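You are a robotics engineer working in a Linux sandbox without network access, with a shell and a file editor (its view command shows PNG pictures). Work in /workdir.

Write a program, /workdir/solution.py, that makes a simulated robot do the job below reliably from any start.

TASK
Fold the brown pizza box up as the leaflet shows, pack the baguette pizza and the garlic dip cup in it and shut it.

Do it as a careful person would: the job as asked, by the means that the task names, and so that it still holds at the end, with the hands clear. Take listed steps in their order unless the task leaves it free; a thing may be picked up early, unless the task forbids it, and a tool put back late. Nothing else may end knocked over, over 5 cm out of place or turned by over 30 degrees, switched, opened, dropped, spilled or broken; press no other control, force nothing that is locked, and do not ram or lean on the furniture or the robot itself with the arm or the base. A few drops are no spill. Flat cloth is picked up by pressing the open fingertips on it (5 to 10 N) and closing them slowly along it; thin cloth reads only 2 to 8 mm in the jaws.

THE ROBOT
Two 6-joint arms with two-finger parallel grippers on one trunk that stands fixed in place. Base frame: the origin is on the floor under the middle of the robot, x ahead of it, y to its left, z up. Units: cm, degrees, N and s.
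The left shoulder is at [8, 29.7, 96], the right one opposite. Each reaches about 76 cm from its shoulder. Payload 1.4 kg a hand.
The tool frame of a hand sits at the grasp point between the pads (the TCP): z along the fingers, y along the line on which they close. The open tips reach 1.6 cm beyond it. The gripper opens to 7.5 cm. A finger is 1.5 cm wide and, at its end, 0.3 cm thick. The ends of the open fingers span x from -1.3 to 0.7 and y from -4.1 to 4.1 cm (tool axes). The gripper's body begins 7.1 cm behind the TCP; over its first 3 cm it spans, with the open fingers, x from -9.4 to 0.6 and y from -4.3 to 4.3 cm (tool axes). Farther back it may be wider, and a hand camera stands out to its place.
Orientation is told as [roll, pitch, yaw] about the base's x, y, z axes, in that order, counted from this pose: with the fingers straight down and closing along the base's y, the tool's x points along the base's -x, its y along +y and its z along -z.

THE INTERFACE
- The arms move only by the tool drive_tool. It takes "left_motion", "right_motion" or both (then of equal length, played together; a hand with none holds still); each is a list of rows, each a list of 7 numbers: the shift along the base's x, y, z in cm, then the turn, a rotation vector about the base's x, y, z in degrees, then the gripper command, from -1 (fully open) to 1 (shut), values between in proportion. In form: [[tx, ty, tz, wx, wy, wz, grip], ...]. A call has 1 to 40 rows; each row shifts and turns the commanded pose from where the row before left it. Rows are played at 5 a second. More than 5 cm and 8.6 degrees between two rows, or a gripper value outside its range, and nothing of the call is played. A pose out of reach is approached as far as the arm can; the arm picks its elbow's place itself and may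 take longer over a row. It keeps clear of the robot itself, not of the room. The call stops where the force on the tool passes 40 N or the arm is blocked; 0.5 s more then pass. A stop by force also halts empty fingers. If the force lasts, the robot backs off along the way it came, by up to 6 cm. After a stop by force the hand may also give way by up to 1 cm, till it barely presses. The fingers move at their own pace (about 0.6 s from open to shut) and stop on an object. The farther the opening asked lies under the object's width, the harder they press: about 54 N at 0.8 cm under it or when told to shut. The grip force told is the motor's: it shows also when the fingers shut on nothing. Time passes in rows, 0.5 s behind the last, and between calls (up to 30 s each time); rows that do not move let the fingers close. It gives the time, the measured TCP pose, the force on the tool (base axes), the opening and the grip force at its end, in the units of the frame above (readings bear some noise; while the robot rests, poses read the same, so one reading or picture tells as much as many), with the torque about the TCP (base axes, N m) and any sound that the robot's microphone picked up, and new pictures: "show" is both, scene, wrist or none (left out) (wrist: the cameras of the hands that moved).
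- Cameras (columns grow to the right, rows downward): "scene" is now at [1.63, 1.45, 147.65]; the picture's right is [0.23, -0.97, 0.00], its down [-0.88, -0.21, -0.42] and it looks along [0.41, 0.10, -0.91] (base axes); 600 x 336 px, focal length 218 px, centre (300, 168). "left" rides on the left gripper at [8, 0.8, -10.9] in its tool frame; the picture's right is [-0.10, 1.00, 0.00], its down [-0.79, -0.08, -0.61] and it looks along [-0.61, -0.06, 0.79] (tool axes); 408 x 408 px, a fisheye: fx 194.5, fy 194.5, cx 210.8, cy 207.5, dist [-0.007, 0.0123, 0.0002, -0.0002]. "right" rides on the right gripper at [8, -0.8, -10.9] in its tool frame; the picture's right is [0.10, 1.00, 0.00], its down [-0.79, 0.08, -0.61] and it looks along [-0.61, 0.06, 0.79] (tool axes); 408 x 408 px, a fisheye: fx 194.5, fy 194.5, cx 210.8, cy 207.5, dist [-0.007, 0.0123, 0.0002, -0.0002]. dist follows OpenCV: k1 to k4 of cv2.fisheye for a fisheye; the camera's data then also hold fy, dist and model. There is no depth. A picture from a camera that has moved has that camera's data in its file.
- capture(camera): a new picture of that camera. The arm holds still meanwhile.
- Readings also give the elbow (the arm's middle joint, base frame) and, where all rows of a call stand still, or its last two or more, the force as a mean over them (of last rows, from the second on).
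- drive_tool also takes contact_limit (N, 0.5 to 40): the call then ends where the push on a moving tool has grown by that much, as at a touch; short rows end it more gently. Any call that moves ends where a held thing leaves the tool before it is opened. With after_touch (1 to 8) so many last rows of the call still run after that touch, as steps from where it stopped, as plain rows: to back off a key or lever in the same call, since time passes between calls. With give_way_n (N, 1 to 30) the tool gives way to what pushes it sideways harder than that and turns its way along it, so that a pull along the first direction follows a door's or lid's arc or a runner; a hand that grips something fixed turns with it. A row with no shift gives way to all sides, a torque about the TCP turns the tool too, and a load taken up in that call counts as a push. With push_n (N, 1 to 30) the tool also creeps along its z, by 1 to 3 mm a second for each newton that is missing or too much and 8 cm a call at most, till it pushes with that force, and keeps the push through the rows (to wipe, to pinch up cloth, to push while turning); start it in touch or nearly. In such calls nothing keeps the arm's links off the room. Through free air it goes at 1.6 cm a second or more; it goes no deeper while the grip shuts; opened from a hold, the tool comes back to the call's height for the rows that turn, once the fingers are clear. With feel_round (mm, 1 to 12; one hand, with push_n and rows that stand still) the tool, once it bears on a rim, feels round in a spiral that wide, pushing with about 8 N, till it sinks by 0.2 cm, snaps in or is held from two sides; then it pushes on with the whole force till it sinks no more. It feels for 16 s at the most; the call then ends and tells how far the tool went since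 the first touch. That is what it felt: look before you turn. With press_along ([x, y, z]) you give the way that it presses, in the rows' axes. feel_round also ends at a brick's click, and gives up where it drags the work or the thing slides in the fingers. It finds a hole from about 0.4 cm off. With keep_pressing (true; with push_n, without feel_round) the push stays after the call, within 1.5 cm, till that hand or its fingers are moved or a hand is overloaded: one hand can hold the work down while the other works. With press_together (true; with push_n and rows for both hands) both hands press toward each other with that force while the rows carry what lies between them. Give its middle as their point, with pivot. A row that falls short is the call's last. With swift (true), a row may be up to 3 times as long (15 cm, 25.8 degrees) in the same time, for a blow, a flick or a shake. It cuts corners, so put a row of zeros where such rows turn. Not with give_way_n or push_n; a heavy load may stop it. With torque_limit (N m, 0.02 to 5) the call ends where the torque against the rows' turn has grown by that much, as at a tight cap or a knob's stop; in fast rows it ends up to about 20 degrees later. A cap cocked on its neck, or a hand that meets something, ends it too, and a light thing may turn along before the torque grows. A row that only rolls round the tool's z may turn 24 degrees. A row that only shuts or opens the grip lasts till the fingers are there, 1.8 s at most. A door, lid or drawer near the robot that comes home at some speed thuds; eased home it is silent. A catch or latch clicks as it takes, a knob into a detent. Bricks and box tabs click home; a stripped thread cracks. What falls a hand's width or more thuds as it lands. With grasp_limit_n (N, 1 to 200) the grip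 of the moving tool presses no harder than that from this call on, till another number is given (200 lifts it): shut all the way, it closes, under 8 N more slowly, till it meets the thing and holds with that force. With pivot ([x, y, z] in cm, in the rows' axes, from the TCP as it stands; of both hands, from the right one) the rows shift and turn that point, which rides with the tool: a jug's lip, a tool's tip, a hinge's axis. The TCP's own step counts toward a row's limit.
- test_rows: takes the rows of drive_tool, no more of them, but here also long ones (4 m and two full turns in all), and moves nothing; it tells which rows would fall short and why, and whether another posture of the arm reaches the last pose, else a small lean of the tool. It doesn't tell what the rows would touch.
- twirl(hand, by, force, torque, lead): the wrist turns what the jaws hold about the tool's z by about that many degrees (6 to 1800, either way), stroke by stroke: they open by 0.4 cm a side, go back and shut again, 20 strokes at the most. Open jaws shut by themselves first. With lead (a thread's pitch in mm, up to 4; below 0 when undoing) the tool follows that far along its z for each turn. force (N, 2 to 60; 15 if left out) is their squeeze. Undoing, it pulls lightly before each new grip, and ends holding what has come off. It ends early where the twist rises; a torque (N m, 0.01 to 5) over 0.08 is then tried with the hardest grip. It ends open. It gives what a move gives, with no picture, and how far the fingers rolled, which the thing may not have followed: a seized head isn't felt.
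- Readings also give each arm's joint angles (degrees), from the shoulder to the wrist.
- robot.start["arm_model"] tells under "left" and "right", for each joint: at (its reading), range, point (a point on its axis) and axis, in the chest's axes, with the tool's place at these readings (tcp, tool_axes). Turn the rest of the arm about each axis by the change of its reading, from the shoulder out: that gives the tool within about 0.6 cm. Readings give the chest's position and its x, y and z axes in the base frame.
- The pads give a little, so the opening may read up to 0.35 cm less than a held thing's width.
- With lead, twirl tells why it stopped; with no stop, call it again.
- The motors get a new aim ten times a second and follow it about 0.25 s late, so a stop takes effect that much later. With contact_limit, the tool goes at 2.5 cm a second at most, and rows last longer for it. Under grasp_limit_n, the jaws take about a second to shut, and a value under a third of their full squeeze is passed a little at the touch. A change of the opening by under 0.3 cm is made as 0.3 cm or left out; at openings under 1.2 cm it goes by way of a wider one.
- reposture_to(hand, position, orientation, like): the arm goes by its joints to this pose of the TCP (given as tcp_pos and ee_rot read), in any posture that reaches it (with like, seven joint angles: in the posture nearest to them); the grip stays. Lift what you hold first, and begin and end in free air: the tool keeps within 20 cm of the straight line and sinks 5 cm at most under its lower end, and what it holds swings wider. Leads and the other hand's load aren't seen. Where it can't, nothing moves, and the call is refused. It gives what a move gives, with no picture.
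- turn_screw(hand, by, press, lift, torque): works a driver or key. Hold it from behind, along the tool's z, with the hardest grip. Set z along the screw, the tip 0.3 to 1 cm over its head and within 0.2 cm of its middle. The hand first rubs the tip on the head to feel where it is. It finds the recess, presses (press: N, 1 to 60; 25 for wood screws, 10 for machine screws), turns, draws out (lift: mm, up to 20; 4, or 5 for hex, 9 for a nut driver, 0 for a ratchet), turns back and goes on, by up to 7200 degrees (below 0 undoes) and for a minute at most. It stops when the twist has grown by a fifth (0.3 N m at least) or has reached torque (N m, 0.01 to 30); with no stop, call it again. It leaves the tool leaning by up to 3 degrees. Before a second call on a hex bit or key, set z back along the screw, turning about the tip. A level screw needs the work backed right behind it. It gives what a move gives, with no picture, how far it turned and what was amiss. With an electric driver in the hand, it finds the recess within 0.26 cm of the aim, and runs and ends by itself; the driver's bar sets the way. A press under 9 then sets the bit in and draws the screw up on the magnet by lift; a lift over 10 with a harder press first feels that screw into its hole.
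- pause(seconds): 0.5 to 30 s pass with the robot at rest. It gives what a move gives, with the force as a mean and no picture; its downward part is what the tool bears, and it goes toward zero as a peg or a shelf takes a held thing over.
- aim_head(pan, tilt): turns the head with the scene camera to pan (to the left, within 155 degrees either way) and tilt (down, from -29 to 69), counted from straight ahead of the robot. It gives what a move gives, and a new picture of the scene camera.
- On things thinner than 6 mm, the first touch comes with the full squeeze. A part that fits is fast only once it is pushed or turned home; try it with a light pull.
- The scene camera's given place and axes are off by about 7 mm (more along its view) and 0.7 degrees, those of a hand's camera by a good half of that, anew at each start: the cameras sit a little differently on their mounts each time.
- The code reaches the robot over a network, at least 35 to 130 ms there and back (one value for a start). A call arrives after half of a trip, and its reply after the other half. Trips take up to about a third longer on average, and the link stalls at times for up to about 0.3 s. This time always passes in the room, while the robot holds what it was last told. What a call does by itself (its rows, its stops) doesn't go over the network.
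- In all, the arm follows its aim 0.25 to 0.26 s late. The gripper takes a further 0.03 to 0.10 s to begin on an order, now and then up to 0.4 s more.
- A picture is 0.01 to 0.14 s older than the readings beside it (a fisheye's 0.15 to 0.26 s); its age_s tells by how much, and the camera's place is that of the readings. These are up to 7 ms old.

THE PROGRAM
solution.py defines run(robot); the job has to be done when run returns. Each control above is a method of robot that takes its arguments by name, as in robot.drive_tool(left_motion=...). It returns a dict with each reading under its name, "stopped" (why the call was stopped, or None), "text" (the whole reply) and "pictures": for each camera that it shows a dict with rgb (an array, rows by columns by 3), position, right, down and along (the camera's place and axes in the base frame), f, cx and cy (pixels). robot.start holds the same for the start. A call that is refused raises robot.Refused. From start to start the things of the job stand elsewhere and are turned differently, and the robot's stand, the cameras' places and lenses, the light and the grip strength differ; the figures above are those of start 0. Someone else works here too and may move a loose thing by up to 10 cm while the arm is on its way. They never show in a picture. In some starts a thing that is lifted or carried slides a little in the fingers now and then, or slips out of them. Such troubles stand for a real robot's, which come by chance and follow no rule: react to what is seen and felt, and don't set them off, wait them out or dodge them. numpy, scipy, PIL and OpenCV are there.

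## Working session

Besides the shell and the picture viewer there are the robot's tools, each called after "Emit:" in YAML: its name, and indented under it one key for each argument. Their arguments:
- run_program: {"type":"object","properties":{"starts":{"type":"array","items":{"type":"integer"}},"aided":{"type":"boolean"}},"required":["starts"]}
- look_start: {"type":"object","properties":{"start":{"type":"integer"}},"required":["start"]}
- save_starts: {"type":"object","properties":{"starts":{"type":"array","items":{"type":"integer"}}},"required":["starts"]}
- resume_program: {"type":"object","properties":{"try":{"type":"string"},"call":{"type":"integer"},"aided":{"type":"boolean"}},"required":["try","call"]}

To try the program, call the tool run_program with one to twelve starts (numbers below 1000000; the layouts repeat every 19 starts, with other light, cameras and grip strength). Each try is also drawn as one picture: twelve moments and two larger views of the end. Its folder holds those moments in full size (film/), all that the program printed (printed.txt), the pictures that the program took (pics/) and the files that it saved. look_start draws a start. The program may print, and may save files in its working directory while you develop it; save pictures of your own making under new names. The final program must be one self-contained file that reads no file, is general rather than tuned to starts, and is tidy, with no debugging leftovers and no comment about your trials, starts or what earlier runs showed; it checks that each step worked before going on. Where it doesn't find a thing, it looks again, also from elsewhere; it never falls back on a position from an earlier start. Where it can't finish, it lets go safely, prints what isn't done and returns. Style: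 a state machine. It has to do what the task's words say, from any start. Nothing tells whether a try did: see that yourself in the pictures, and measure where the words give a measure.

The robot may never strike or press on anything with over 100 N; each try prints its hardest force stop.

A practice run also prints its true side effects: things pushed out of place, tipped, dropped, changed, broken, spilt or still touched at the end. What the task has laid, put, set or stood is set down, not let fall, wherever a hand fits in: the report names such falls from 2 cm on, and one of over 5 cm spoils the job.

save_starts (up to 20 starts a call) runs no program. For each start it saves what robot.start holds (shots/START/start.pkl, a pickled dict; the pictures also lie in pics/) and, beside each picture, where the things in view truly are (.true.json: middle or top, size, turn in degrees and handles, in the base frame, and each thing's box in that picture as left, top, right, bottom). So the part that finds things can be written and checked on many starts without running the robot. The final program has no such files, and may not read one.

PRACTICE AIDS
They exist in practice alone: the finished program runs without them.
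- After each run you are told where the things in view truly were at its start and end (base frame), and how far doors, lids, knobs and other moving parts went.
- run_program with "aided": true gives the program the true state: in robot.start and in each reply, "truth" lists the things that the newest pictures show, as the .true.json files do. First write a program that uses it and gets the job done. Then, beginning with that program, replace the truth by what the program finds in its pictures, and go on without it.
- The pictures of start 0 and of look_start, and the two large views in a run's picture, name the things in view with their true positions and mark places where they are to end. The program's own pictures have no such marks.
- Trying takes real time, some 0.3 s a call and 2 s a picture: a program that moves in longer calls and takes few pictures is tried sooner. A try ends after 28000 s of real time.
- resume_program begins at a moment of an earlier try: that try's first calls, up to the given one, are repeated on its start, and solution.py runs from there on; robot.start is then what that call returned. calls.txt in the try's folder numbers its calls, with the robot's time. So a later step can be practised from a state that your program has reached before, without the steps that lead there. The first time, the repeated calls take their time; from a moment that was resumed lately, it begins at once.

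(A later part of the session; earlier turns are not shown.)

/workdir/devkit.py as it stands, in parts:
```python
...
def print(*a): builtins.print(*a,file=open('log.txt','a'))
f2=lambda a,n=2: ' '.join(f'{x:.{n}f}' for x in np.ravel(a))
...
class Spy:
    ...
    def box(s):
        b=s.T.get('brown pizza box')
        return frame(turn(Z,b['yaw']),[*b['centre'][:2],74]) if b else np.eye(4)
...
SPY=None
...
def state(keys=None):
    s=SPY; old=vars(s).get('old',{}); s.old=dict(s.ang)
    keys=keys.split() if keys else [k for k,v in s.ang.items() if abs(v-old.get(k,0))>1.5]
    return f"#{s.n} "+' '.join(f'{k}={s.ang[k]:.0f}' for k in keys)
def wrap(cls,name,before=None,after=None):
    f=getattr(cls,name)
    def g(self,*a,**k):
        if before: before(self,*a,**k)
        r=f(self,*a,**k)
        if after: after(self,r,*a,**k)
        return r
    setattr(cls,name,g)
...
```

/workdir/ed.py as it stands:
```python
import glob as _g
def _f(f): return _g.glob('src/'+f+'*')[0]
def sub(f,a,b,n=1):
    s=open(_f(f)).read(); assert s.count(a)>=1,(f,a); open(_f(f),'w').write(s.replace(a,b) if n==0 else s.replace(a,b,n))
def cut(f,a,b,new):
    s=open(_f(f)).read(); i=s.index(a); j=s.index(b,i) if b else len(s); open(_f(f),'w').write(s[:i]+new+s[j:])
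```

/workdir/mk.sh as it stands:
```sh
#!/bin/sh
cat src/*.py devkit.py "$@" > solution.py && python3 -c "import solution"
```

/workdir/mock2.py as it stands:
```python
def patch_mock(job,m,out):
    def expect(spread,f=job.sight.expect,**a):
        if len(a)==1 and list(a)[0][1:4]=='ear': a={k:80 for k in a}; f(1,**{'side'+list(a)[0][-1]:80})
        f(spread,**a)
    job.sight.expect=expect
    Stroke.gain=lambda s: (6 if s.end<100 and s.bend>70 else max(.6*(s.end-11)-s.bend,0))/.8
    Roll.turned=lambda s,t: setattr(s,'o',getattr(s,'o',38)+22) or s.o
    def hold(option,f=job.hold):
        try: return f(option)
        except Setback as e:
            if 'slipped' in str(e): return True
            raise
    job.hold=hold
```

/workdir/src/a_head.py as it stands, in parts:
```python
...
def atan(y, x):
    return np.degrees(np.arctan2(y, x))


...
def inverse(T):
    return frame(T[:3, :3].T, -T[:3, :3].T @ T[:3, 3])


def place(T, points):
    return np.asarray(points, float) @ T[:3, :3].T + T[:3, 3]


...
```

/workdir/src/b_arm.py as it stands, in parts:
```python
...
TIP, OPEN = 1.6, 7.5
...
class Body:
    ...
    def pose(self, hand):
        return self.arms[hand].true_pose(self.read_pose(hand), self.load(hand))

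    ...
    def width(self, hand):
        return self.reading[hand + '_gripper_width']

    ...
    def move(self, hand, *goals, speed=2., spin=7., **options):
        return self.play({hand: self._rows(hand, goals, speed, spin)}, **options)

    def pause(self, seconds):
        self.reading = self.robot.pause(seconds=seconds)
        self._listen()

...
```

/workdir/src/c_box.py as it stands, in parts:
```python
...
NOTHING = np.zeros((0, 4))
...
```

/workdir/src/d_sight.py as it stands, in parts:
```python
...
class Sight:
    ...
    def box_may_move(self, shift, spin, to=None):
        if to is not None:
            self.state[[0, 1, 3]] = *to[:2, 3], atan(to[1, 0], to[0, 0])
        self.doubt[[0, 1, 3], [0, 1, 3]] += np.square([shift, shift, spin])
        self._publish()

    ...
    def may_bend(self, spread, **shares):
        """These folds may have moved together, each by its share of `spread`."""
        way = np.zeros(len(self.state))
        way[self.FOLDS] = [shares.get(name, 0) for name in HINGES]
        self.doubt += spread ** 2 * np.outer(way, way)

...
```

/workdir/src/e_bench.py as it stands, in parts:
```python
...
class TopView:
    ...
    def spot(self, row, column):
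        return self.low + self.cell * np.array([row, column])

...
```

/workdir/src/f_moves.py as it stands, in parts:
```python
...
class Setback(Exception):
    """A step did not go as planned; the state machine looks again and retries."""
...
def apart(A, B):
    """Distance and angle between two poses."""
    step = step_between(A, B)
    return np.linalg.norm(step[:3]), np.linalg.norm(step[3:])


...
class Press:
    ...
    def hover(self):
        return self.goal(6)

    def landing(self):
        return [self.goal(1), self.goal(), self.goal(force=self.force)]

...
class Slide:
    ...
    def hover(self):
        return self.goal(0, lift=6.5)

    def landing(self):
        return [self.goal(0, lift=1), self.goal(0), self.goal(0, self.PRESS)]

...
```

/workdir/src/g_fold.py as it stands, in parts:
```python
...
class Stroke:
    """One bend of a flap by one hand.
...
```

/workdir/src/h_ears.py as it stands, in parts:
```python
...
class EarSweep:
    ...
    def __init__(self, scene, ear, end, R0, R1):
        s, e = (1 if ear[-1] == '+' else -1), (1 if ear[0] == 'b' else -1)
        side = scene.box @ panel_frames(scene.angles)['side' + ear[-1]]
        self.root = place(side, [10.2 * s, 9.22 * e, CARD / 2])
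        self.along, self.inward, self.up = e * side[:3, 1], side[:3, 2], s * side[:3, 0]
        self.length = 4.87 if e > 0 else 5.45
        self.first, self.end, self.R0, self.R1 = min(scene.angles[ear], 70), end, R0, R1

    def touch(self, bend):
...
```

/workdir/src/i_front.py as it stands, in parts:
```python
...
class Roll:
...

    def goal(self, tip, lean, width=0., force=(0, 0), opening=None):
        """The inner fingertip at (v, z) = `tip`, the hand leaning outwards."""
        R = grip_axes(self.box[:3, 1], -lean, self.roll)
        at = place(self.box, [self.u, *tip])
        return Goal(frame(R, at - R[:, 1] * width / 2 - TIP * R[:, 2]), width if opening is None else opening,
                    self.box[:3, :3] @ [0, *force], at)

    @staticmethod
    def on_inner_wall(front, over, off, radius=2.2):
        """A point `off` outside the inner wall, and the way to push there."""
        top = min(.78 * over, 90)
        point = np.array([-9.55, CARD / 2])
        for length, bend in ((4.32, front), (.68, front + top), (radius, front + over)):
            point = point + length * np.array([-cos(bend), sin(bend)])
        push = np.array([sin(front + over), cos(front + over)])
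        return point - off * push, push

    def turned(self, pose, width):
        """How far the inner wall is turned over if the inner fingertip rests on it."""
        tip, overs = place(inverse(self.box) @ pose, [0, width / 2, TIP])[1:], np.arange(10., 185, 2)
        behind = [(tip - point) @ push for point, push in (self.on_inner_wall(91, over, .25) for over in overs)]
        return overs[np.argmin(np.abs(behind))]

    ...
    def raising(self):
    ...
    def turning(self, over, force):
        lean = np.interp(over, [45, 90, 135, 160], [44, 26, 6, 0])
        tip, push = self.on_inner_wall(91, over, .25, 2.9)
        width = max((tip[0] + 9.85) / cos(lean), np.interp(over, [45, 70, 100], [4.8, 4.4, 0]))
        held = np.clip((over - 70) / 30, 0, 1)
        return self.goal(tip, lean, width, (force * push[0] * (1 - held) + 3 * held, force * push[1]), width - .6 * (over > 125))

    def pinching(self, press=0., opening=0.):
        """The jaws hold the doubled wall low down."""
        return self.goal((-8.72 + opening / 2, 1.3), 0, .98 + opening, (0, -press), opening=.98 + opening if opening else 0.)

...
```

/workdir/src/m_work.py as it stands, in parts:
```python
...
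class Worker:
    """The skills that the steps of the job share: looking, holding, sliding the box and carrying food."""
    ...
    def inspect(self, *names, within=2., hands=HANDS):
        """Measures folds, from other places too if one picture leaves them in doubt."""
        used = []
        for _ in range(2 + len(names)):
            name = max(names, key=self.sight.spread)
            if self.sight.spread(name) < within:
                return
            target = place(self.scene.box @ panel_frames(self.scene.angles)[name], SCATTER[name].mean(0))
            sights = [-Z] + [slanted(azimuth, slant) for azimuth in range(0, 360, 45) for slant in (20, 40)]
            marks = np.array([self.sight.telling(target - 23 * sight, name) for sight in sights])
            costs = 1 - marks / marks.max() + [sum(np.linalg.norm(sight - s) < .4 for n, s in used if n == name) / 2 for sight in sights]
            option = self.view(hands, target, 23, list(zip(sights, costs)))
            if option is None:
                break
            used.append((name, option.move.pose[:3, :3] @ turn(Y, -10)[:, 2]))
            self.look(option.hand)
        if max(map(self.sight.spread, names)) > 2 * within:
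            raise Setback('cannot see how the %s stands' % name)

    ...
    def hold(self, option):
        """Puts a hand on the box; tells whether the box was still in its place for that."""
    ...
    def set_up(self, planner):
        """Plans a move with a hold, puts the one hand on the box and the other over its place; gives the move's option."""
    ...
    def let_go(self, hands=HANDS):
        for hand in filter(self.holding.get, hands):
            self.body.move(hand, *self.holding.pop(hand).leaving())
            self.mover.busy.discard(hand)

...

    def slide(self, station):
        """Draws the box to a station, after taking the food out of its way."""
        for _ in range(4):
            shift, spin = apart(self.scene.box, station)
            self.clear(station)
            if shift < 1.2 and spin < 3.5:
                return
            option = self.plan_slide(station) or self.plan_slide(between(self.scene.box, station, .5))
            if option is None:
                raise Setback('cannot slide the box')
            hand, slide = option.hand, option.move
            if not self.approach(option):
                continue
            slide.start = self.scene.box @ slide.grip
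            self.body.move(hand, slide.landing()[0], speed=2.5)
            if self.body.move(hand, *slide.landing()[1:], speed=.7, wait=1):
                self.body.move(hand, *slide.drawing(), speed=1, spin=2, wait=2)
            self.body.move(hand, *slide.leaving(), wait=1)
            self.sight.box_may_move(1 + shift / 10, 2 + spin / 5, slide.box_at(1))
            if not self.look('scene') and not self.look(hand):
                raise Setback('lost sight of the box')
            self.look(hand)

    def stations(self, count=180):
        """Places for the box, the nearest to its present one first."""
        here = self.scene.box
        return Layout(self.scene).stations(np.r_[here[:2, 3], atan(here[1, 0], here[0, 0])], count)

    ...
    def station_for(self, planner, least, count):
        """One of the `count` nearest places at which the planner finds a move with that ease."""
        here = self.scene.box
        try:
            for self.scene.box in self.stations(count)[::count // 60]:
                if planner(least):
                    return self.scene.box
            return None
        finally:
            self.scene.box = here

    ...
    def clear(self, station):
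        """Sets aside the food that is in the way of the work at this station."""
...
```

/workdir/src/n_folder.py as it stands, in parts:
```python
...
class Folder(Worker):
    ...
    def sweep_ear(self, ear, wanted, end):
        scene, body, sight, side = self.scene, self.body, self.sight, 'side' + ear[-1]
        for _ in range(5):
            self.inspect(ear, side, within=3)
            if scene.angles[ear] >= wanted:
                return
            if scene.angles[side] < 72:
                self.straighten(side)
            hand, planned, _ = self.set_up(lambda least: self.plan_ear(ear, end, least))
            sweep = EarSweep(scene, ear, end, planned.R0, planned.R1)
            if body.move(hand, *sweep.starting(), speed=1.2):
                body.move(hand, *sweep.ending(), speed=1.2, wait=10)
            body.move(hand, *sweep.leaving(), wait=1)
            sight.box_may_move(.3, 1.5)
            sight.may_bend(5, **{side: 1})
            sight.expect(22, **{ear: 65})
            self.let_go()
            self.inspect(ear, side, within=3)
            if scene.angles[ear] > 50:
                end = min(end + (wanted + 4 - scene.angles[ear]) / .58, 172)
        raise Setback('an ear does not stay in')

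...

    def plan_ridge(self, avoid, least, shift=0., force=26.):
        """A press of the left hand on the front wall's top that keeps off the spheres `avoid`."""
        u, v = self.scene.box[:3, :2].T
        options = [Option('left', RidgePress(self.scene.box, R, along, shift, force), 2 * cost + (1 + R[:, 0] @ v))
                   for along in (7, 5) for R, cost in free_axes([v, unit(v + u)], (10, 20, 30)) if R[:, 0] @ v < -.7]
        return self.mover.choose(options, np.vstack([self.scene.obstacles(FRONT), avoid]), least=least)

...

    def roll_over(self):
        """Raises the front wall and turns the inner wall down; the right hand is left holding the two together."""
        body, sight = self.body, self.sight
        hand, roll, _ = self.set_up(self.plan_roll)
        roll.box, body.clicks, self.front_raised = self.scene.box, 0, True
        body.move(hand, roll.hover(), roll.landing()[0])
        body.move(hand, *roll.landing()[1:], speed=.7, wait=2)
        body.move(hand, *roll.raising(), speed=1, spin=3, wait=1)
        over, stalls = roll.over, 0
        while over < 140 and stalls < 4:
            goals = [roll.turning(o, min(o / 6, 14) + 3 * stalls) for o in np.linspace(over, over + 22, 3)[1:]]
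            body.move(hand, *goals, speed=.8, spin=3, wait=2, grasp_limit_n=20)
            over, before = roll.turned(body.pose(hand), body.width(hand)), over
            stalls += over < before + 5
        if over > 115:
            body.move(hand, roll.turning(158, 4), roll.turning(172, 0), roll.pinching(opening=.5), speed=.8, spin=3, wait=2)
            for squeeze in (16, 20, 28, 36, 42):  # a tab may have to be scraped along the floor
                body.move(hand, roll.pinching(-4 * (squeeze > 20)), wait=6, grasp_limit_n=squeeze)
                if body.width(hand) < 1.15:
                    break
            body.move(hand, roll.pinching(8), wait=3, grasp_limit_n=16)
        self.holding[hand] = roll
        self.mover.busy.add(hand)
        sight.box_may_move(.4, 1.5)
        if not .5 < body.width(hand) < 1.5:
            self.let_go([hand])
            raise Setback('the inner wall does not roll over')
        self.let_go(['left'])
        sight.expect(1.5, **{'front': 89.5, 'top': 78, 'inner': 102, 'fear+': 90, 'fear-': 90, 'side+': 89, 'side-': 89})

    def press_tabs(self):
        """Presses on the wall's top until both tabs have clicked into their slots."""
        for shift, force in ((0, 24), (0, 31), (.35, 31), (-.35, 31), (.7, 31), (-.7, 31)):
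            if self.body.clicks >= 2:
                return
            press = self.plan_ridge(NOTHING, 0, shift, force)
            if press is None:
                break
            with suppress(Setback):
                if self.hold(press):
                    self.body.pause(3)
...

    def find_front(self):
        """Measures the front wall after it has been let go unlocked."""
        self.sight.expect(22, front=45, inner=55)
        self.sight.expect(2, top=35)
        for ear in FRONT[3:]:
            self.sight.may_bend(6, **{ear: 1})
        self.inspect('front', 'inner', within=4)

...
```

```bash
cd /workdir; cat > e.py <<'E'
exec(open('ed.py').read())
cut('n_folder','    def roll_over','    def find_front','''    def roll_over(self):
        """Raises the front wall and turns the inner wall down; the right hand is left holding the two together."""
        body = self.body
        hand, roll, _ = self.set_up(self.plan_roll)
        roll.box, self.front_raised = self.scene.box, True
        body.move(hand, roll.hover(), roll.landing()[0])
        body.move(hand, *roll.landing()[1:], speed=.7, wait=2)
        body.move(hand, *roll.raising(), speed=1, spin=3, wait=1)
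        over, stalls = roll.over, 0
        while over < 140 and stalls < 5:
            goals = [roll.turning(o, min(o / 10, 8) + 3.5 * stalls) for o in np.linspace(over, over + 22, 3)[1:]]
            body.move(hand, *goals, speed=.8, spin=3, wait=2, grasp_limit_n=20)
            over, before = roll.turned(body.pose(hand), body.width(hand)), over
            stalls += over < before + 5
        if over > 115:
            self.pinch_wall(hand, roll)
        self.holding[hand] = roll
        self.mover.busy.add(hand)
        self.sight.box_may_move(.4, 1.5)
        if not .5 < body.width(hand) < 1.5:
            self.let_go([hand])
            raise Setback('the inner wall does not roll over')
        self.let_go(['left'])
        self.sight.expect(1.5, **{'front': 89.5, 'top': 78, 'inner': 102, 'fear+': 90, 'fear-': 90, 'side+': 89, 'side-': 89})

    def pinch_wall(self, hand, roll):
        """Shuts the jaws on the two walls: hard if the tabs scrape along the floor, but in the end so lightly that they can sink."""
        body = self.body
        body.move(hand, roll.turning(158, 4), roll.turning(172, 0), roll.pinching(opening=.5), speed=.8, spin=3, wait=2)
        for squeeze in (14, 22, 30, 36, 42):
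            body.move(hand, roll.pinching(-4 * (squeeze > 20)), wait=6, grasp_limit_n=squeeze)
            if body.width(hand) < 1.15:
                break
        if body.squeeze(hand) > 17:
            body.move(hand, roll.pinching(opening=.4), wait=3)
        body.move(hand, roll.pinching(8), wait=6, grasp_limit_n=14)

    def press_tabs(self):
        """Presses on the wall's top until both tabs have clicked into their slots."""
        for shift, force in ((0, 25), (0, 31), (.35, 31), (-.35, 31), (0, 34), (.7, 31), (-.7, 31)):
            press = self.body.clicks < 2 and self.plan_ridge(NOTHING, -.5, shift, force)
            if press:
                with suppress(Setback):
                    if self.hold(press):
                        self.body.pause(1 if self.body.clicks > 1 else 6)
                self.let_go(['left'])
        if self.body.clicks < 2:
            raise Setback('the tabs do not click')

''')
sub('n_folder','shift=0., force=26.','shift=0., force=30.')
E
python3 e.py; for k in 26 29; do echo "--- $k"; grep -v "see .* ok\|felt\|STROKE\|  -> " runs/072_start$k/log.txt | cut -c1-130 | head -48; done
```

```text
--- 26
=== make_room at #23 t=58 #23 
SLIDE 40.9 20.0 24.5 -> 40.0 17.0 2.0
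  #25 food baguette  38.8 -3.0 3.0 true 38.6 -3.0 75.3 3.0 0.0
CARRY right baguette 38.8 -3.0 3.0 -> 55.0 -8.1 60.0 true 38.6 -3.0 75.3 3.0 0.0
  #27 food baguette  38.8 -3.0 3.0 true 38.6 -3.0 75.3 3.0 0.0
  #30 held right 4.32 5.0 0.3 0.0 -1.0 true 38.6 -2.9 75.3 3.0 0.0
  #31 held right 4.32 4.6 0.1 0.2 -1.0 true 54.5 -7.7 76.7 61.0 0.0
  #32 food baguette {'held': True} 54.7 -8.1 61.5 true 54.5 -7.7 76.7 61.0 0.0
  #35 food baguette  54.8 -7.8 58.5 true 54.6 -7.6 75.3 59.0 0.0
  slide from 40.9 20.0 24.5 ('left', '0 4', '0.9 -0.5 0.0', '0.0 0.0 -1.0')
  #40 box moved 0.1 -1.6 -4.0
  slide from 41.1 18.3 20.9 ('left', '0 4', '0.9 -0.5 0.0', '0.0 0.0 -1.0')
  #48 box moved 0.1 -0.5 -1.0
  slide from 41.1 17.9 20.1 ('left', '0 4', '0.9 -0.5 0.0', '0.0 0.0 -1.0')
  slide from 41.2 17.9 20.1 ('left', '0 4', '0.9 -0.5 0.0', '0.0 0.0 -1.0')
  slid 41.2 17.8 19.9
=== raise_sides at #67 t=146 #67 
SLIDE 41.2 17.8 19.9 -> 41.0 19.0 18.0
  #70 food baguette  54.8 -7.7 58.5 true 54.6 -7.6 75.3 59.0 0.0
CARRY right baguette 54.8 -7.7 58.5 -> 55.0 -12.9 0.0 true 54.6 -7.6 75.3 59.0 0.0
  #72 food baguette  54.8 -7.8 58.5 true 54.6 -7.6 75.3 59.0 0.0
  #75 ! stopped in row 7 (right hand): the held thing left the tool; the commanded pose is now the measured one
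  #75 held right 4.32 5.1 0.1 0.2 -1.0 true 54.6 -7.6 75.3 59.0 0.0
  #76 held right 4.32 5.1 0.2 0.0 -1.0 true 54.5 -12.7 76.4 1.0 1.0
  #77 food baguette {'held': True} 54.4 -12.9 1.5 true 54.5 -12.7 76.4 1.0 1.0
  #80 food baguette  54.8 -12.8 0.0 true 54.7 -12.6 75.3 0.0 0.0
  slid 41.2 17.8 19.9
=== fold_ears at #201 t=446 #201 
SLIDE 40.8 17.8 20.0 -> 41.0 17.0 18.0
  slid 40.8 17.8 20.0
SLIDE 40.8 17.8 20.0 -> 41.0 17.0 18.0
  slid 40.8 17.8 20.0
SLIDE 40.8 17.8 20.0 -> 41.0 17.0 18.0
  slid 40.8 17.8 20.0
fold_ears: the arms cannot reach for the next move
=== fold_ears at #207 t=467 #207 
SLIDE 41.1 17.7 20.0 -> 41.0 17.0 18.0
  slid 41.1 17.7 20.0
SLIDE 41.1 17.7 20.0 -> 41.0 17.0 18.0
  slid 41.1 17.7 20.0
SLIDE 41.1 17.7 20.0 -> 41.0 17.0 18.0
  slid 41.1 17.7 20.0
fold_ears: the arms cannot reach for the next move
=== fold_ears at #210 t=475 #210 
SLIDE 41.1 17.7 20.0 -> 41.0 17.0 18.0
  slid 41.1 17.7 20.0
SLIDE 41.1 17.7 20.0 -> 41.0 17.0 18.0
  slid 41.1 17.7 20.0
--- 29
=== make_room at #23 t=61 #23 
SLIDE 33.8 9.9 -26.6 -> 40.0 15.0 2.0
  slide from 33.8 9.9 -26.6 ('left', '0 4', '1.0 0.0 0.0', '0.0 0.0 -1.0')
  #28 box moved 3.9 3.4 8.0
  slide from 37.8 13.2 -18.0 ('left', '0 4', '1.0 0.0 0.0', '0.0 0.0 -1.0')
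  #36 box moved 0.8 0.7 3.0
  slide from 38.7 13.9 -15.2 ('left', '0 4', '1.0 0.0 0.0', '0.0 0.0 -1.0')
  slide from 38.8 14.2 -14.5 ('left', '0 4', '1.0 0.0 0.0', '0.0 0.0 -1.0')
  slid 38.9 14.3 -14.2
=== raise_sides at #55 t=121 #55 
  #145 box moved 0.5 -0.1 0.0
=== fold_ears at #187 t=450 #187 
EAR fear+ #201 side+=81 fear+=85
SLIDE 38.1 14.3 -14.8 -> 37.0 15.0 -6.0
  slide from 38.1 14.3 -14.8 ('left', '0 4', '1.0 0.0 0.0', '0.0 0.0 -1.0')
  #207 box moved -0.9 0.3 3.0
  slide from 37.2 14.8 -12.3 ('left', '0 4', '1.0 0.0 0.0', '0.0 0.0 -1.0')
  slide from 36.9 14.8 -12.1 ('left', '0 4', '1.0 0.0 0.0', '0.0 0.0 -1.0')
  slide from 36.8 14.8 -12.1 ('left', '0 4', '1.0 0.0 0.0', '0.0 0.0 -1.0')
  slid 36.8 14.8 -12.0
SLIDE 36.8 14.8 -12.0 -> 37.0 15.0 -6.0
  slide from 36.8 14.8 -12.0 ('left', '0 4', '1.0 0.0 0.0', '0.0 0.0 -1.0')
  slide from 36.8 14.8 -12.0 ('left', '0 4', '1.0 0.0 0.0', '0.0 0.0 -1.0')
  slide from 36.8 14.8 -12.0 ('left', '0 4', '1.0 0.0 0.0', '0.0 0.0 -1.0')
  slide from 36.7 14.8 -12.0 ('left', '0 4', '1.0 0.0 0.0', '0.0 0.0 -1.0')
  slid 36.7 14.8 -12.0
SLIDE 36.7 14.8 -12.0 -> 37.0 15.0 -6.0
  slide from 36.7 14.8 -12.0 ('left', '0 4', '1.0 0.0 0.0', '0.0 0.0 -1.0')
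  slide from 36.7 14.9 -11.9 ('left', '0 4', '1.0 0.0 0.0', '0.0 0.0 -1.0')
  slide from 36.7 14.9 -11.9 ('left', '0 4', '1.0 0.0 0.0', '0.0 0.0 -1.0')
  slide from 36.6 14.9 -11.9 ('left', '0 4', '1.0 0.0 0.0', '0.0 0.0 -1.0')
  slid 36.6 14.9 -11.8
fold_ears: the arms cannot reach for the next move
=== fold_ears at #302 t=641 #302 
EAR fear+ #302 
SLIDE 36.6 14.9 -11.9 -> 37.0 15.0 -6.0
  slide from 36.6 14.9 -11.9 ('left', '0 4', '1.0 0.0 0.0', '0.0 0.0 -1.0')
  slide from 36.6 14.9 -11.8 ('left', '0 4', '1.0 0.0 0.0', '0.0 0.0 -1.0')
  slide from 36.6 14.9 -11.8 ('left', '0 4', '1.0 0.0 0.0', '0.0 0.0 -1.0')
  slide from 36.6 14.9 -11.8 ('left', '0 4', '1.0 0.0 0.0', '0.0 0.0 -1.0')
  slid 36.6 14.9 -11.7
SLIDE 36.6 14.9 -11.7 -> 37.0 15.0 -6.0
  slide from 36.6 14.9 -11.7 ('left', '0 4', '1.0 0.0 0.0', '0.0 0.0 -1.0')
  slide from 36.5 14.9 -11.7 ('left', '0 4', '1.0 0.0 0.0', '0.0 0.0 -1.0')
  slide from 36.5 14.9 -11.7 ('left', '0 4', '1.0 0.0 0.0', '0.0 0.0 -1.0')
  slide from 36.5 14.9 -11.6 ('left', '0 4', '1.0 0.0 0.0', '0.0 0.0 -1.0')
  slid 36.5 14.9 -11.6
SLIDE 36.5 14.9 -11.6 -> 37.0 15.0 -6.0
```

```bash
cd /workdir; grep -v "see .* ok\|felt\|  -> " runs/072_start22/log.txt | cut -c1-130 | head -42; echo; grep -B12 -A3 "cannot see" runs/072_start25/log.txt | cut -c1-150 | head -50
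```

```text
=== make_room at #23 t=60 #23 
SLIDE 35.7 6.2 -14.0 -> 38.0 17.0 -2.0
  slide from 35.7 6.2 -14.0 ('left', '0 4', '0.9 -0.5 0.0', '0.0 0.0 -1.0')
  #28 box moved 1.7 8.9 6.0
  slide from 37.5 15.4 -8.8 ('left', '0 4', '0.9 -0.5 0.0', '0.0 0.0 -1.0')
  #36 box moved 0.2 0.8 1.0
  slide from 37.7 16.2 -7.0 ('left', '0 4', '0.9 -0.5 0.0', '0.0 0.0 -1.0')
  slide from 37.7 16.3 -6.8 ('left', '0 4', '0.9 -0.5 0.0', '0.0 0.0 -1.0')
  slid 37.8 16.3 -6.8
=== raise_sides at #55 t=118 #55 
SLIDE 37.8 16.3 -6.8 -> 37.0 17.0 -2.0
  slide from 37.8 16.3 -6.8 ('left', '0 4', '0.9 -0.5 0.0', '0.0 0.0 -1.0')
  #61 box moved -0.7 0.3 1.0
  slid 37.1 16.7 -5.0
SLIDE 37.1 16.7 -5.0 -> 36.0 17.0 -6.0
  slid 37.1 16.7 -5.0
SLIDE 37.1 16.7 -5.0 -> 36.0 17.0 -6.0
  slid 37.1 16.7 -5.0
raise_sides: the arms cannot reach for the next move
=== raise_sides at #68 t=146 #68 
SLIDE 37.1 16.7 -5.1 -> 36.0 17.0 -6.0
  slid 37.1 16.7 -5.1
SLIDE 37.1 16.7 -5.1 -> 36.0 17.0 -6.0
  slid 37.1 16.7 -5.1
SLIDE 37.1 16.7 -5.1 -> 36.0 17.0 -6.0
  slid 37.1 16.7 -5.1
raise_sides: the arms cannot reach for the next move
=== raise_sides at #71 t=154 #71 
SLIDE 37.1 16.7 -5.1 -> 36.0 19.0 -6.0
  slide from 37.1 16.7 -5.1 ('left', '0 4', '0.9 -0.5 0.0', '0.0 0.0 -1.0')
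  #77 box moved -1.2 1.8 -2.0
  slid 35.9 18.5 -7.0
STROKE #85 t192 from -1 end 30 3.5 0.0 -1.0 1.0 inset 0.81 z -0.04 skew 0.1
STROKE #95 t218 from 9 end 60 0.0 0.0 1.0 1.0 inset 2.26 z -0.11 skew 0.2
STROKE #107 t247 from 26 end 110 0.0 0.0 1.0 1.0 inset 3.02 z -0.05 skew 0.0
STROKE #117 t267 from 55 end 132 0.0 0.0 1.0 1.0 inset 4.33 z 0.06 skew 0.0
STROKE #127 t287 from 69 end 152 0.0 0.0 1.0 1.0 inset 5.19 z -0.02 skew 0.0
SLIDE 35.4 18.4 -6.9 -> 37.0 17.0 -6.0
  slide from 35.4 18.4 -6.9 ('left', '0 4', '0.9 -0.5 0.0', '0.0 0.0 -1.0')
  #138 box moved 1.6 -1.3 1.0
  slid 36.7 17.2 -5.4
STROKE #145 t340 from -0 end 30 -3.5 0.0 1.0 1.0 inset 1.08 z 0.06 skew -0.5

  -> #200 side-=87 bear-=-12 fear-=-12
  #202 see l ok 149 0.88 0.3 -0.6 -0.1 -0.1 fear-=-6/-12~3 bear+=-14/-22~2
=== fold_ears at #202 t=462 #202 
  #205 see l ok 201 0.99 0.2 -0.7 -0.1 -0.1 bear+=-14/-22~2
  #212 box moved 0.2 0.5 2.0
  #217 see l ok 79 0.88 0.5 -1.0 -0.1 -0.5 bear+=-15/-22~2 fear+=37/0~3
  #221 see l ok 73 0.94 0.6 -0.9 -0.1 -0.5 bear+=-15/-22~2 fear+=38/0~3
  #226 see l ok 126 0.91 0.5 -0.8 -0.1 -0.4 bear+=-16/-22~2 fear+=38/0~3
  #230 see r ok 60 0.85 0.5 -0.8 -0.1 -0.3 bear+=-17/-22~2 fear+=38/0~3
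  #238 see l ok 75 0.87 0.7 -0.7 -0.1 -0.2 bear+=-17/-22~2 fear+=26/-3~8
  #240 see l ok 136 0.99 0.8 -0.8 -0.1 -0.3 bear+=-19/-22~2 fear+=27/-3~8
  #244 see l ok 146 1.00 0.8 -0.8 -0.1 -0.3 fear+=27/-3~8
fold_ears: cannot see how the fear+ stands
  #247 see s ok 310 0.97 0.4 -0.7 -0.1 -0.4 fear+=19/-3~7
=== fold_ears at #247 t=574 #247 side+=80 fear+=-3
fold_ears: cannot see how the fear+ stands
  #259 see s ok 313 0.98 0.3 -0.7 -0.1 -0.4 fear+=13/-3~6
=== fold_ears at #259 t=607 #259 
  #265 see l ok 81 1.00 0.4 -0.7 -0.1 -0.4 
```

```bash
cd /workdir; cat > e.py <<'E'
exec(open('ed.py').read())
sub('m_work','''            for self.scene.box in self.stations(count)[::count // 60]:
                if planner(least):
''','''            for self.scene.box in self.stations(count)[::count // 60]:
                if not self.near_enough(here, self.scene.box, 1.4) and planner(least):
''')
sub('m_work','''            shift, spin = apart(self.scene.box, station)
            self.clear(station)
            if shift < 1.2 and spin < 3.5:
                return
''','''            shift, spin = apart(self.scene.box, station)
            self.clear(station)
            if self.near_enough(self.scene.box, station):
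                return
''')
sub('m_work','''    def slide(self, station):''','''    @staticmethod
    def near_enough(box, station, slack=1.):
        shift, spin = apart(box, station)
        return shift < 1.2 * slack and spin < 3.5 * slack

    def slide(self, station):''')
sub('m_work','''            raise Setback('cannot see how the %s stands' % name)''','''            self.sight.may_bend(20, **{name: 1})
            raise Setback('cannot see how the %s stands' % name)''')
sub('n_folder','sight.expect(22, **{ear: 65})','sight.expect(28, **{ear: 58})')
sub('h_ears','''        self.first, self.end, self.R0, self.R1 = min(scene.angles[ear], 70), end, R0, R1
''','''        self.first = min(scene.angles[ear], 70 if scene.angles[ear] > 55 else 0)
        self.end, self.R0, self.R1 = end, R0, R1
''')
E
python3 e.py; cat mock.py
```

```text
# offline smoke test: ideal arm, no pictures.  mock.py until layouts...
import sys
exec(open('off.py').read())
NAMES={'baguette':'baguette pizza','cup':'garlic dip cup'}
xyy=lambda T: f2([T[0,3],T[1,3],atan(T[1,0],T[0,0])],0)
class Mock:
    class Refused(Exception): pass
    def __init__(s,k):
        s.start=pickle.load(open(f'shots/{k}/start.pkl','rb')); s.r=dict(s.start,stopped=None,text='heard: click, click'); s.t=0; s.n=0; s.P={}
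    def aim_head(s,**a): return dict(s.r)
    def pause(s,seconds): s.t+=seconds; return dict(s.r)
    def capture(s,camera): return s.start
    def drive_tool(s,**a):
        s.n+=1
        for h in HANDS:
            rows=a.get(h+'_motion')
            if rows is None: continue
            assert 1<=len(rows)<=40
            T=s.P.get(h,frame(Rotation.from_euler('xyz',s.r[h+'_ee_rot'],degrees=True).as_matrix()@FINGERS_DOWN,s.r[h+'_tcp_pos']))
            for r in rows:
                assert np.linalg.norm(r[:3])<5 and np.linalg.norm(r[3:6])<8.6 and abs(r[6])<=1
                T=frame(Rotation.from_rotvec(r[3:6],degrees=True).as_matrix()@T[:3,:3],T[:3,3]+r[:3])
            s.P[h]=T; s.r[h+'_tcp_pos']=list(T[:3,3]); s.r[h+'_ee_rot']=list(Rotation.from_matrix(T[:3,:3]@FINGERS_DOWN).as_euler('xyz',degrees=True))
            s.r[h+'_gripper_width']=(1-rows[-1][6])*OPEN/2; n=len(rows)
        s.t+=n/5+.7
        return dict(s.r)
real_find=find_food
def trial(k,until):
    global find_food
    m=Mock(k); job=Job(m); S,sc=job.sight,job.scene; find_food=real_find
    f=glob.glob(f'runs/*_start{k}/shot_0004.pkl')
    if f: S0,sh,d=load(f[-1]); S.state=S0.state.copy(); S._publish()
    else: sh=S.shoot('scene'); S.find(sh)
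    T={t['name']:t for f in glob.glob(f'shots/{k}/pics/*.true.json') for t in json.load(open(f))['things']}
    for n,N in NAMES.items():
        if N in T: sc.food[n]=frame(turn(Z,T[N]['yaw']*(n!='cup')),[*T[N]['centre'][:2],sc.table])
    for n in FOOD:
        p=real_find(S,sh,n,sc.table)
        if p is not None: sc.food[n]=p
    map_bench(S,sh); out=[f'{k}: edge {sc.front_edge} {sc.right_edge}']
    def observe(shot,**a): m.t+=.3; S.doubt=np.diag(np.minimum(np.diag(S.doubt),1)); return True
    S.observe=observe; S.shoot=lambda c: c; job.spot_food=lambda s: None; find_food=lambda s,shot,n,foot,near=None,**k: sc.food.get(n)
    job.recover=None; job.check_held=lambda h,n: None
    def slide(st,f=job.slide): out.append('slide>'+xyy(st)); f(st)
    def carry(n,p,f=job.bring): out.append(n[:3]+' '+xyy(sc.food[n])+f' ({len(p)})'); f(n,p); out[-1]+='>'+xyy(sc.food[n])
    job.slide,job.bring=slide,carry
    Stroke.anchor=lambda *a: None
    if 'patch_mock' in globals(): patch_mock(job,m,out)
    st='make_room'; t=time.time()
    try:
        for h in HANDS: job.mover.park(h)
        for _ in range(25):
            if st in (until,'done'): break
            st=getattr(job,st)()
    except Setback as e:
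        out.append(f'SETBACK in {st}: {e}'); pickle.dump((vars(sc),S.state),open(f'/tmp/fail{k}.pkl','wb'))
    if os.environ.get('DRAW'): draw(job,k)
    print(' | '.join(out),f'[{m.n} calls {m.t:.0f}s cpu {time.time()-t:.0f}s]',flush=True)
import os
ims=[]
def draw(job,k):
    sc=job.scene; im=np.full((280,440,3),255,np.uint8); q=lambda x,y:(int((70-y)*4),int((85-x)*4))
    cv2.line(im,q(sc.front_edge,80),q(sc.front_edge,sc.right_edge),(255,0,0)); cv2.line(im,q(85,sc.right_edge),q(sc.front_edge,sc.right_edge),(255,0,0))
    for b in np.vstack([sc.clutter[sc.clutter[:,2]<sc.table+2],sc.food_balls()]): cv2.circle(im,q(*b[:2]),int(4*b[3]),(0,0,255))
    for p in place(sc.box,sc.box_points()): cv2.circle(im,q(*p[:2]),1,(200,120,0))
    cv2.putText(im,str(k),(4,16),0,.6,(0,0,0),2); ims.append(im); grid(list(ims),3)
if os.path.exists('mock2.py'): exec(open('mock2.py').read())
for k in sys.argv[2:]: trial(int(k),sys.argv[1])
```

```bash
cd /workdir; python3 - <<'E'
s=open('mock.py').read()
s=s.replace("    Stroke.anchor=lambda *a: None\n","    Stroke.anchor=lambda *a: None\n    def pw(h,roll,f=job.pinch_wall): f(h,roll); job.body.reading[h+'_gripper_width']=m.r[h+'_gripper_width']=.9; job.body.clicks=-4; out.append(f'roll {roll.u} {roll.roll}')\n    job.pinch_wall=pw\n")
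open('mock.py','w').write(s)
E
time ./M done | sed 's/edge [0-9.]* -[0-9.]* | //' | cut -c1-250
```

```text
Traceback (most recent call last):
  File "/workdir/mock.py", line 70, in <module>
    for k in sys.argv[2:]: trial(int(k),sys.argv[1])
                           ~~~~~^^^^^^^^^^^^^^^^^^^^
  File "/workdir/mock.py", line 56, in trial
    st=getattr(job,st)()
  File "<string>", line 2347, in make_room
  File "/workdir/mock.py", line 44, in slide
    def slide(st,f=job.slide): out.append('slide>'+xyy(st)); f(st)
                                                             ~^^^^
  File "<string>", line 1862, in slide
  File "<string>", line 1925, in clear
  File "<string>", line 1779, in find_closely
  File "<string>", line 1791, in see_food
  File "<string>", line 586, in camera
AttributeError: 'str' object has no attribute 'view'
Traceback (most recent call last):
  File "/workdir/mock.py", line 70, in <module>
    for k in sys.argv[2:]: trial(int(k),sys.argv[1])
                           ~~~~~^^^^^^^^^^^^^^^^^^^^
  File "/workdir/mock.py", line 56, in trial
    st=getattr(job,st)()
  File "<string>", line 2347, in make_room
  File "/workdir/mock.py", line 44, in slide
    def slide(st,f=job.slide): out.append('slide>'+xyy(st)); f(st)
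                                                             ~^^^^
  File "<string>", line 1862, in slide
  File "<string>", line 1925, in clear
  File "<string>", line 1779, in find_closely
  File "<string>", line 1791, in see_food
  File "<string>", line 586, in camera
AttributeError: 'str' object has no attribute 'view'
real	0m6.089s
user	0m10.295s
sys	0m0.322s
```

```bash
cd /workdir; sed -i "s/S.shoot=lambda c: c;/S.shoot=lambda c: c; S.camera=lambda shot,state=None: frame(np.eye(3),[45,0,140]);/" mock.py; time ./M done | sed 's/edge [0-9.]* -[0-9.]* | //; s/\(bag\|cup\) [^|]*| /f /g' | cut -c1-200
```

```text
Traceback (most recent call last):
  File "/workdir/mock.py", line 70, in <module>
    for k in sys.argv[2:]: trial(int(k),sys.argv[1])
                           ~~~~~^^^^^^^^^^^^^^^^^^^^
  File "/workdir/mock.py", line 56, in trial
    st=getattr(job,st)()
  File "<string>", line 2367, in roll_front
  File "<string>", line 2141, in roll_over
TypeError: patch_mock.<locals>.<lambda>() takes 2 positional arguments but 3 were given
Traceback (most recent call last):
  File "/workdir/mock.py", line 70, in <module>
    for k in sys.argv[2:]: trial(int(k),sys.argv[1])
                           ~~~~~^^^^^^^^^^^^^^^^^^^^
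  File "/workdir/mock.py", line 56, in trial
    st=getattr(job,st)()
  File "<string>", line 2367, in roll_front
  File "<string>", line 2141, in roll_over
TypeError: patch_mock.<locals>.<lambda>() takes 2 positional arguments but 3 were given
real	0m15.387s
user	0m27.274s
sys	0m0.190s
```

```bash
cd /workdir; cat mock2.py | cut -c1-200; sed -i 's/Roll.turned=lambda s,t:/Roll.turned=lambda s,t,w:/; s/Roll.turned=lambda s,tip:/Roll.turned=lambda s,t,w:/' mock2.py; grep -n turned mock2.py
```

```text
def patch_mock(job,m,out):
    def expect(spread,f=job.sight.expect,**a):
        if len(a)==1 and list(a)[0][1:4]=='ear': a={k:80 for k in a}; f(1,**{'side'+list(a)[0][-1]:80})
        f(spread,**a)
    job.sight.expect=expect
    Stroke.gain=lambda s: (6 if s.end<100 and s.bend>70 else max(.6*(s.end-11)-s.bend,0))/.8
    Roll.turned=lambda s,t: setattr(s,'o',getattr(s,'o',38)+22) or s.o
    def hold(option,f=job.hold):
        try: return f(option)
        except Setback as e:
            if 'slipped' in str(e): return True
            raise
    job.hold=hold
7:    Roll.turned=lambda s,t,w: setattr(s,'o',getattr(s,'o',38)+22) or s.o
```

```bash
cd /workdir; time ./M done | sed 's/edge [0-9.]* -[0-9.]* | //; s/\(bag\|cup\) [^|]*| /f /g' | cut -c1-200
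```

```text
0: slide>40 15 2 | f roll -5 -15 | f cup 61 14 0 (1)>45 12 5 [324 calls 1145s cpu 23s]
2: slide>40 15 2 | f slide>40 17 2 | roll -5 -15 | f cup 58 -12 0 (1)>36 13 5 [331 calls 1206s cpu 26s]
4: slide>40 15 2 | f slide>39 17 6 | roll -5 -15 | f cup 59 -0 0 (1)>44 14 9 [328 calls 1168s cpu 27s]
6: slide>40 17 2 | f slide>41 19 -2 | roll -5 -15 | f cup 61 -10 0 (3)>45 15 27 [335 calls 1221s cpu 28s]
8: slide>40 15 2 | slide>40 13 2 | roll -5 -15 | slide>41 11 2 | f cup 60 -8 0 (3)>37 16 -1 [326 calls 1178s cpu 21s]
10: slide>40 15 2 | roll -5 -15 | f cup 46 -22 0 (1)>44 20 5 [317 calls 1125s cpu 21s]
12: slide>44 15 2 | f roll -5 -22 | f cup 66 3 0 (1)>49 12 65 [323 calls 1175s cpu 24s]
14: slide>40 17 2 | slide>40 15 -2 | slide>41 17 -2 | roll -5 -15 | slide>41 15 -2 | f cup 60 -13 0 (1)>45 19 27 [332 calls 1184s cpu 31s]
16: slide>40 15 2 | f f slide>40 13 2 | roll -5 -15 | f cup 30 -11 0 (1)>45 10 5 [338 calls 1204s cpu 28s]
18: slide>43 17 -2 | roll -5 -15 | f cup 42 -15 0 (1)>39 22 -5 [322 calls 1161s cpu 21s]
1: slide>41 15 2 | f roll -5 -22 | f cup 69 -14 0 (1)>46 12 35 [325 calls 1151s cpu 22s]
3: slide>40 17 2 | roll -5 -15 | f cup 62 -15 0 (1)>45 14 5 [317 calls 1144s cpu 22s]
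5: slide>40 15 2 | f roll -5 -15 | f cup 65 -6 0 (1)>45 12 35 [326 calls 1145s cpu 23s]
7: slide>40 17 2 | f slide>40 19 2 | roll -5 -15 | f cup 39 -14 0 (1)>36 15 5 [332 calls 1193s cpu 26s]
9: slide>40 15 2 | f roll -5 -15 | f cup 61 -10 0 (1)>45 12 35 [325 calls 1164s cpu 25s]
11: slide>40 15 2 | f roll -5 -15 | f cup 64 -0 0 (1)>45 12 35 [326 calls 1164s cpu 25s]
13: slide>40 15 2 | f roll -5 -15 | SETBACK in roll_front: the tabs do not click [165 calls 587s cpu 14s]
15: slide>39 15 2 | f f slide>37 15 2 | slide>38 19 10 | roll -5 -15 | slide>39 17 10 | f cup 28 -10 0 (1)>44 14 7 [351 calls 1255s cpu 48s]
17: slide>40 15 2 | f slide>38 15 2 | slide>39 19 10 | roll -5 -22 | f cup 60 -12 0 (1)>44 16 13 [337 calls 1205s cpu 32s]
real	4m16.856s
user	8m1.421s
sys	0m1.430s
```

```bash
cd /workdir; cat >> devkit.py <<'E'
import re
ROLLING=[0]
wrap(Folder,'roll_over',lambda s: ROLLING.__setitem__(0,1))
wrap(Folder,'press_tabs',None,lambda s,r: ROLLING.__setitem__(0,0))
def _tell(b,r,rows,*a,**k):
    if ROLLING[0] and JOB.holding and JOB.step=='roll_front':
        h=list(rows)[0]; T=inverse(SPY.box())@b.pose(h)
        print('   R',h[0],re.sub('[a-z+-]+=','',state('front top inner')),'|',re.sub(r'#\S+|[a-z+-]+=','',state('side+ side- fear+ fear-')),'tip',f2(place(T,[0,0,TIP]),1),'lean',f2(atan(T[1,2],-T[2,2]),0),'w',b.width(h),b.squeeze(h),'F',f2(b.force(h),0),'c',b.clicks)
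wrap(Body,'play',None,_tell)
wrap(Folder,'plan_ridge',None,lambda s,r,av,l,*a: l<0 and print('  RIDGE',a,r and r.move.spot[0]))
_hold=Worker.hold
def hold(self,o):
    try: return _hold(self,o)
    except Setback as e: print('  hold:',e); raise
Worker.hold=hold
E
cat r.py; ./mk.sh r.py
```

```text
VERBOSE=False
def run(robot):
    go(robot,'done')
```

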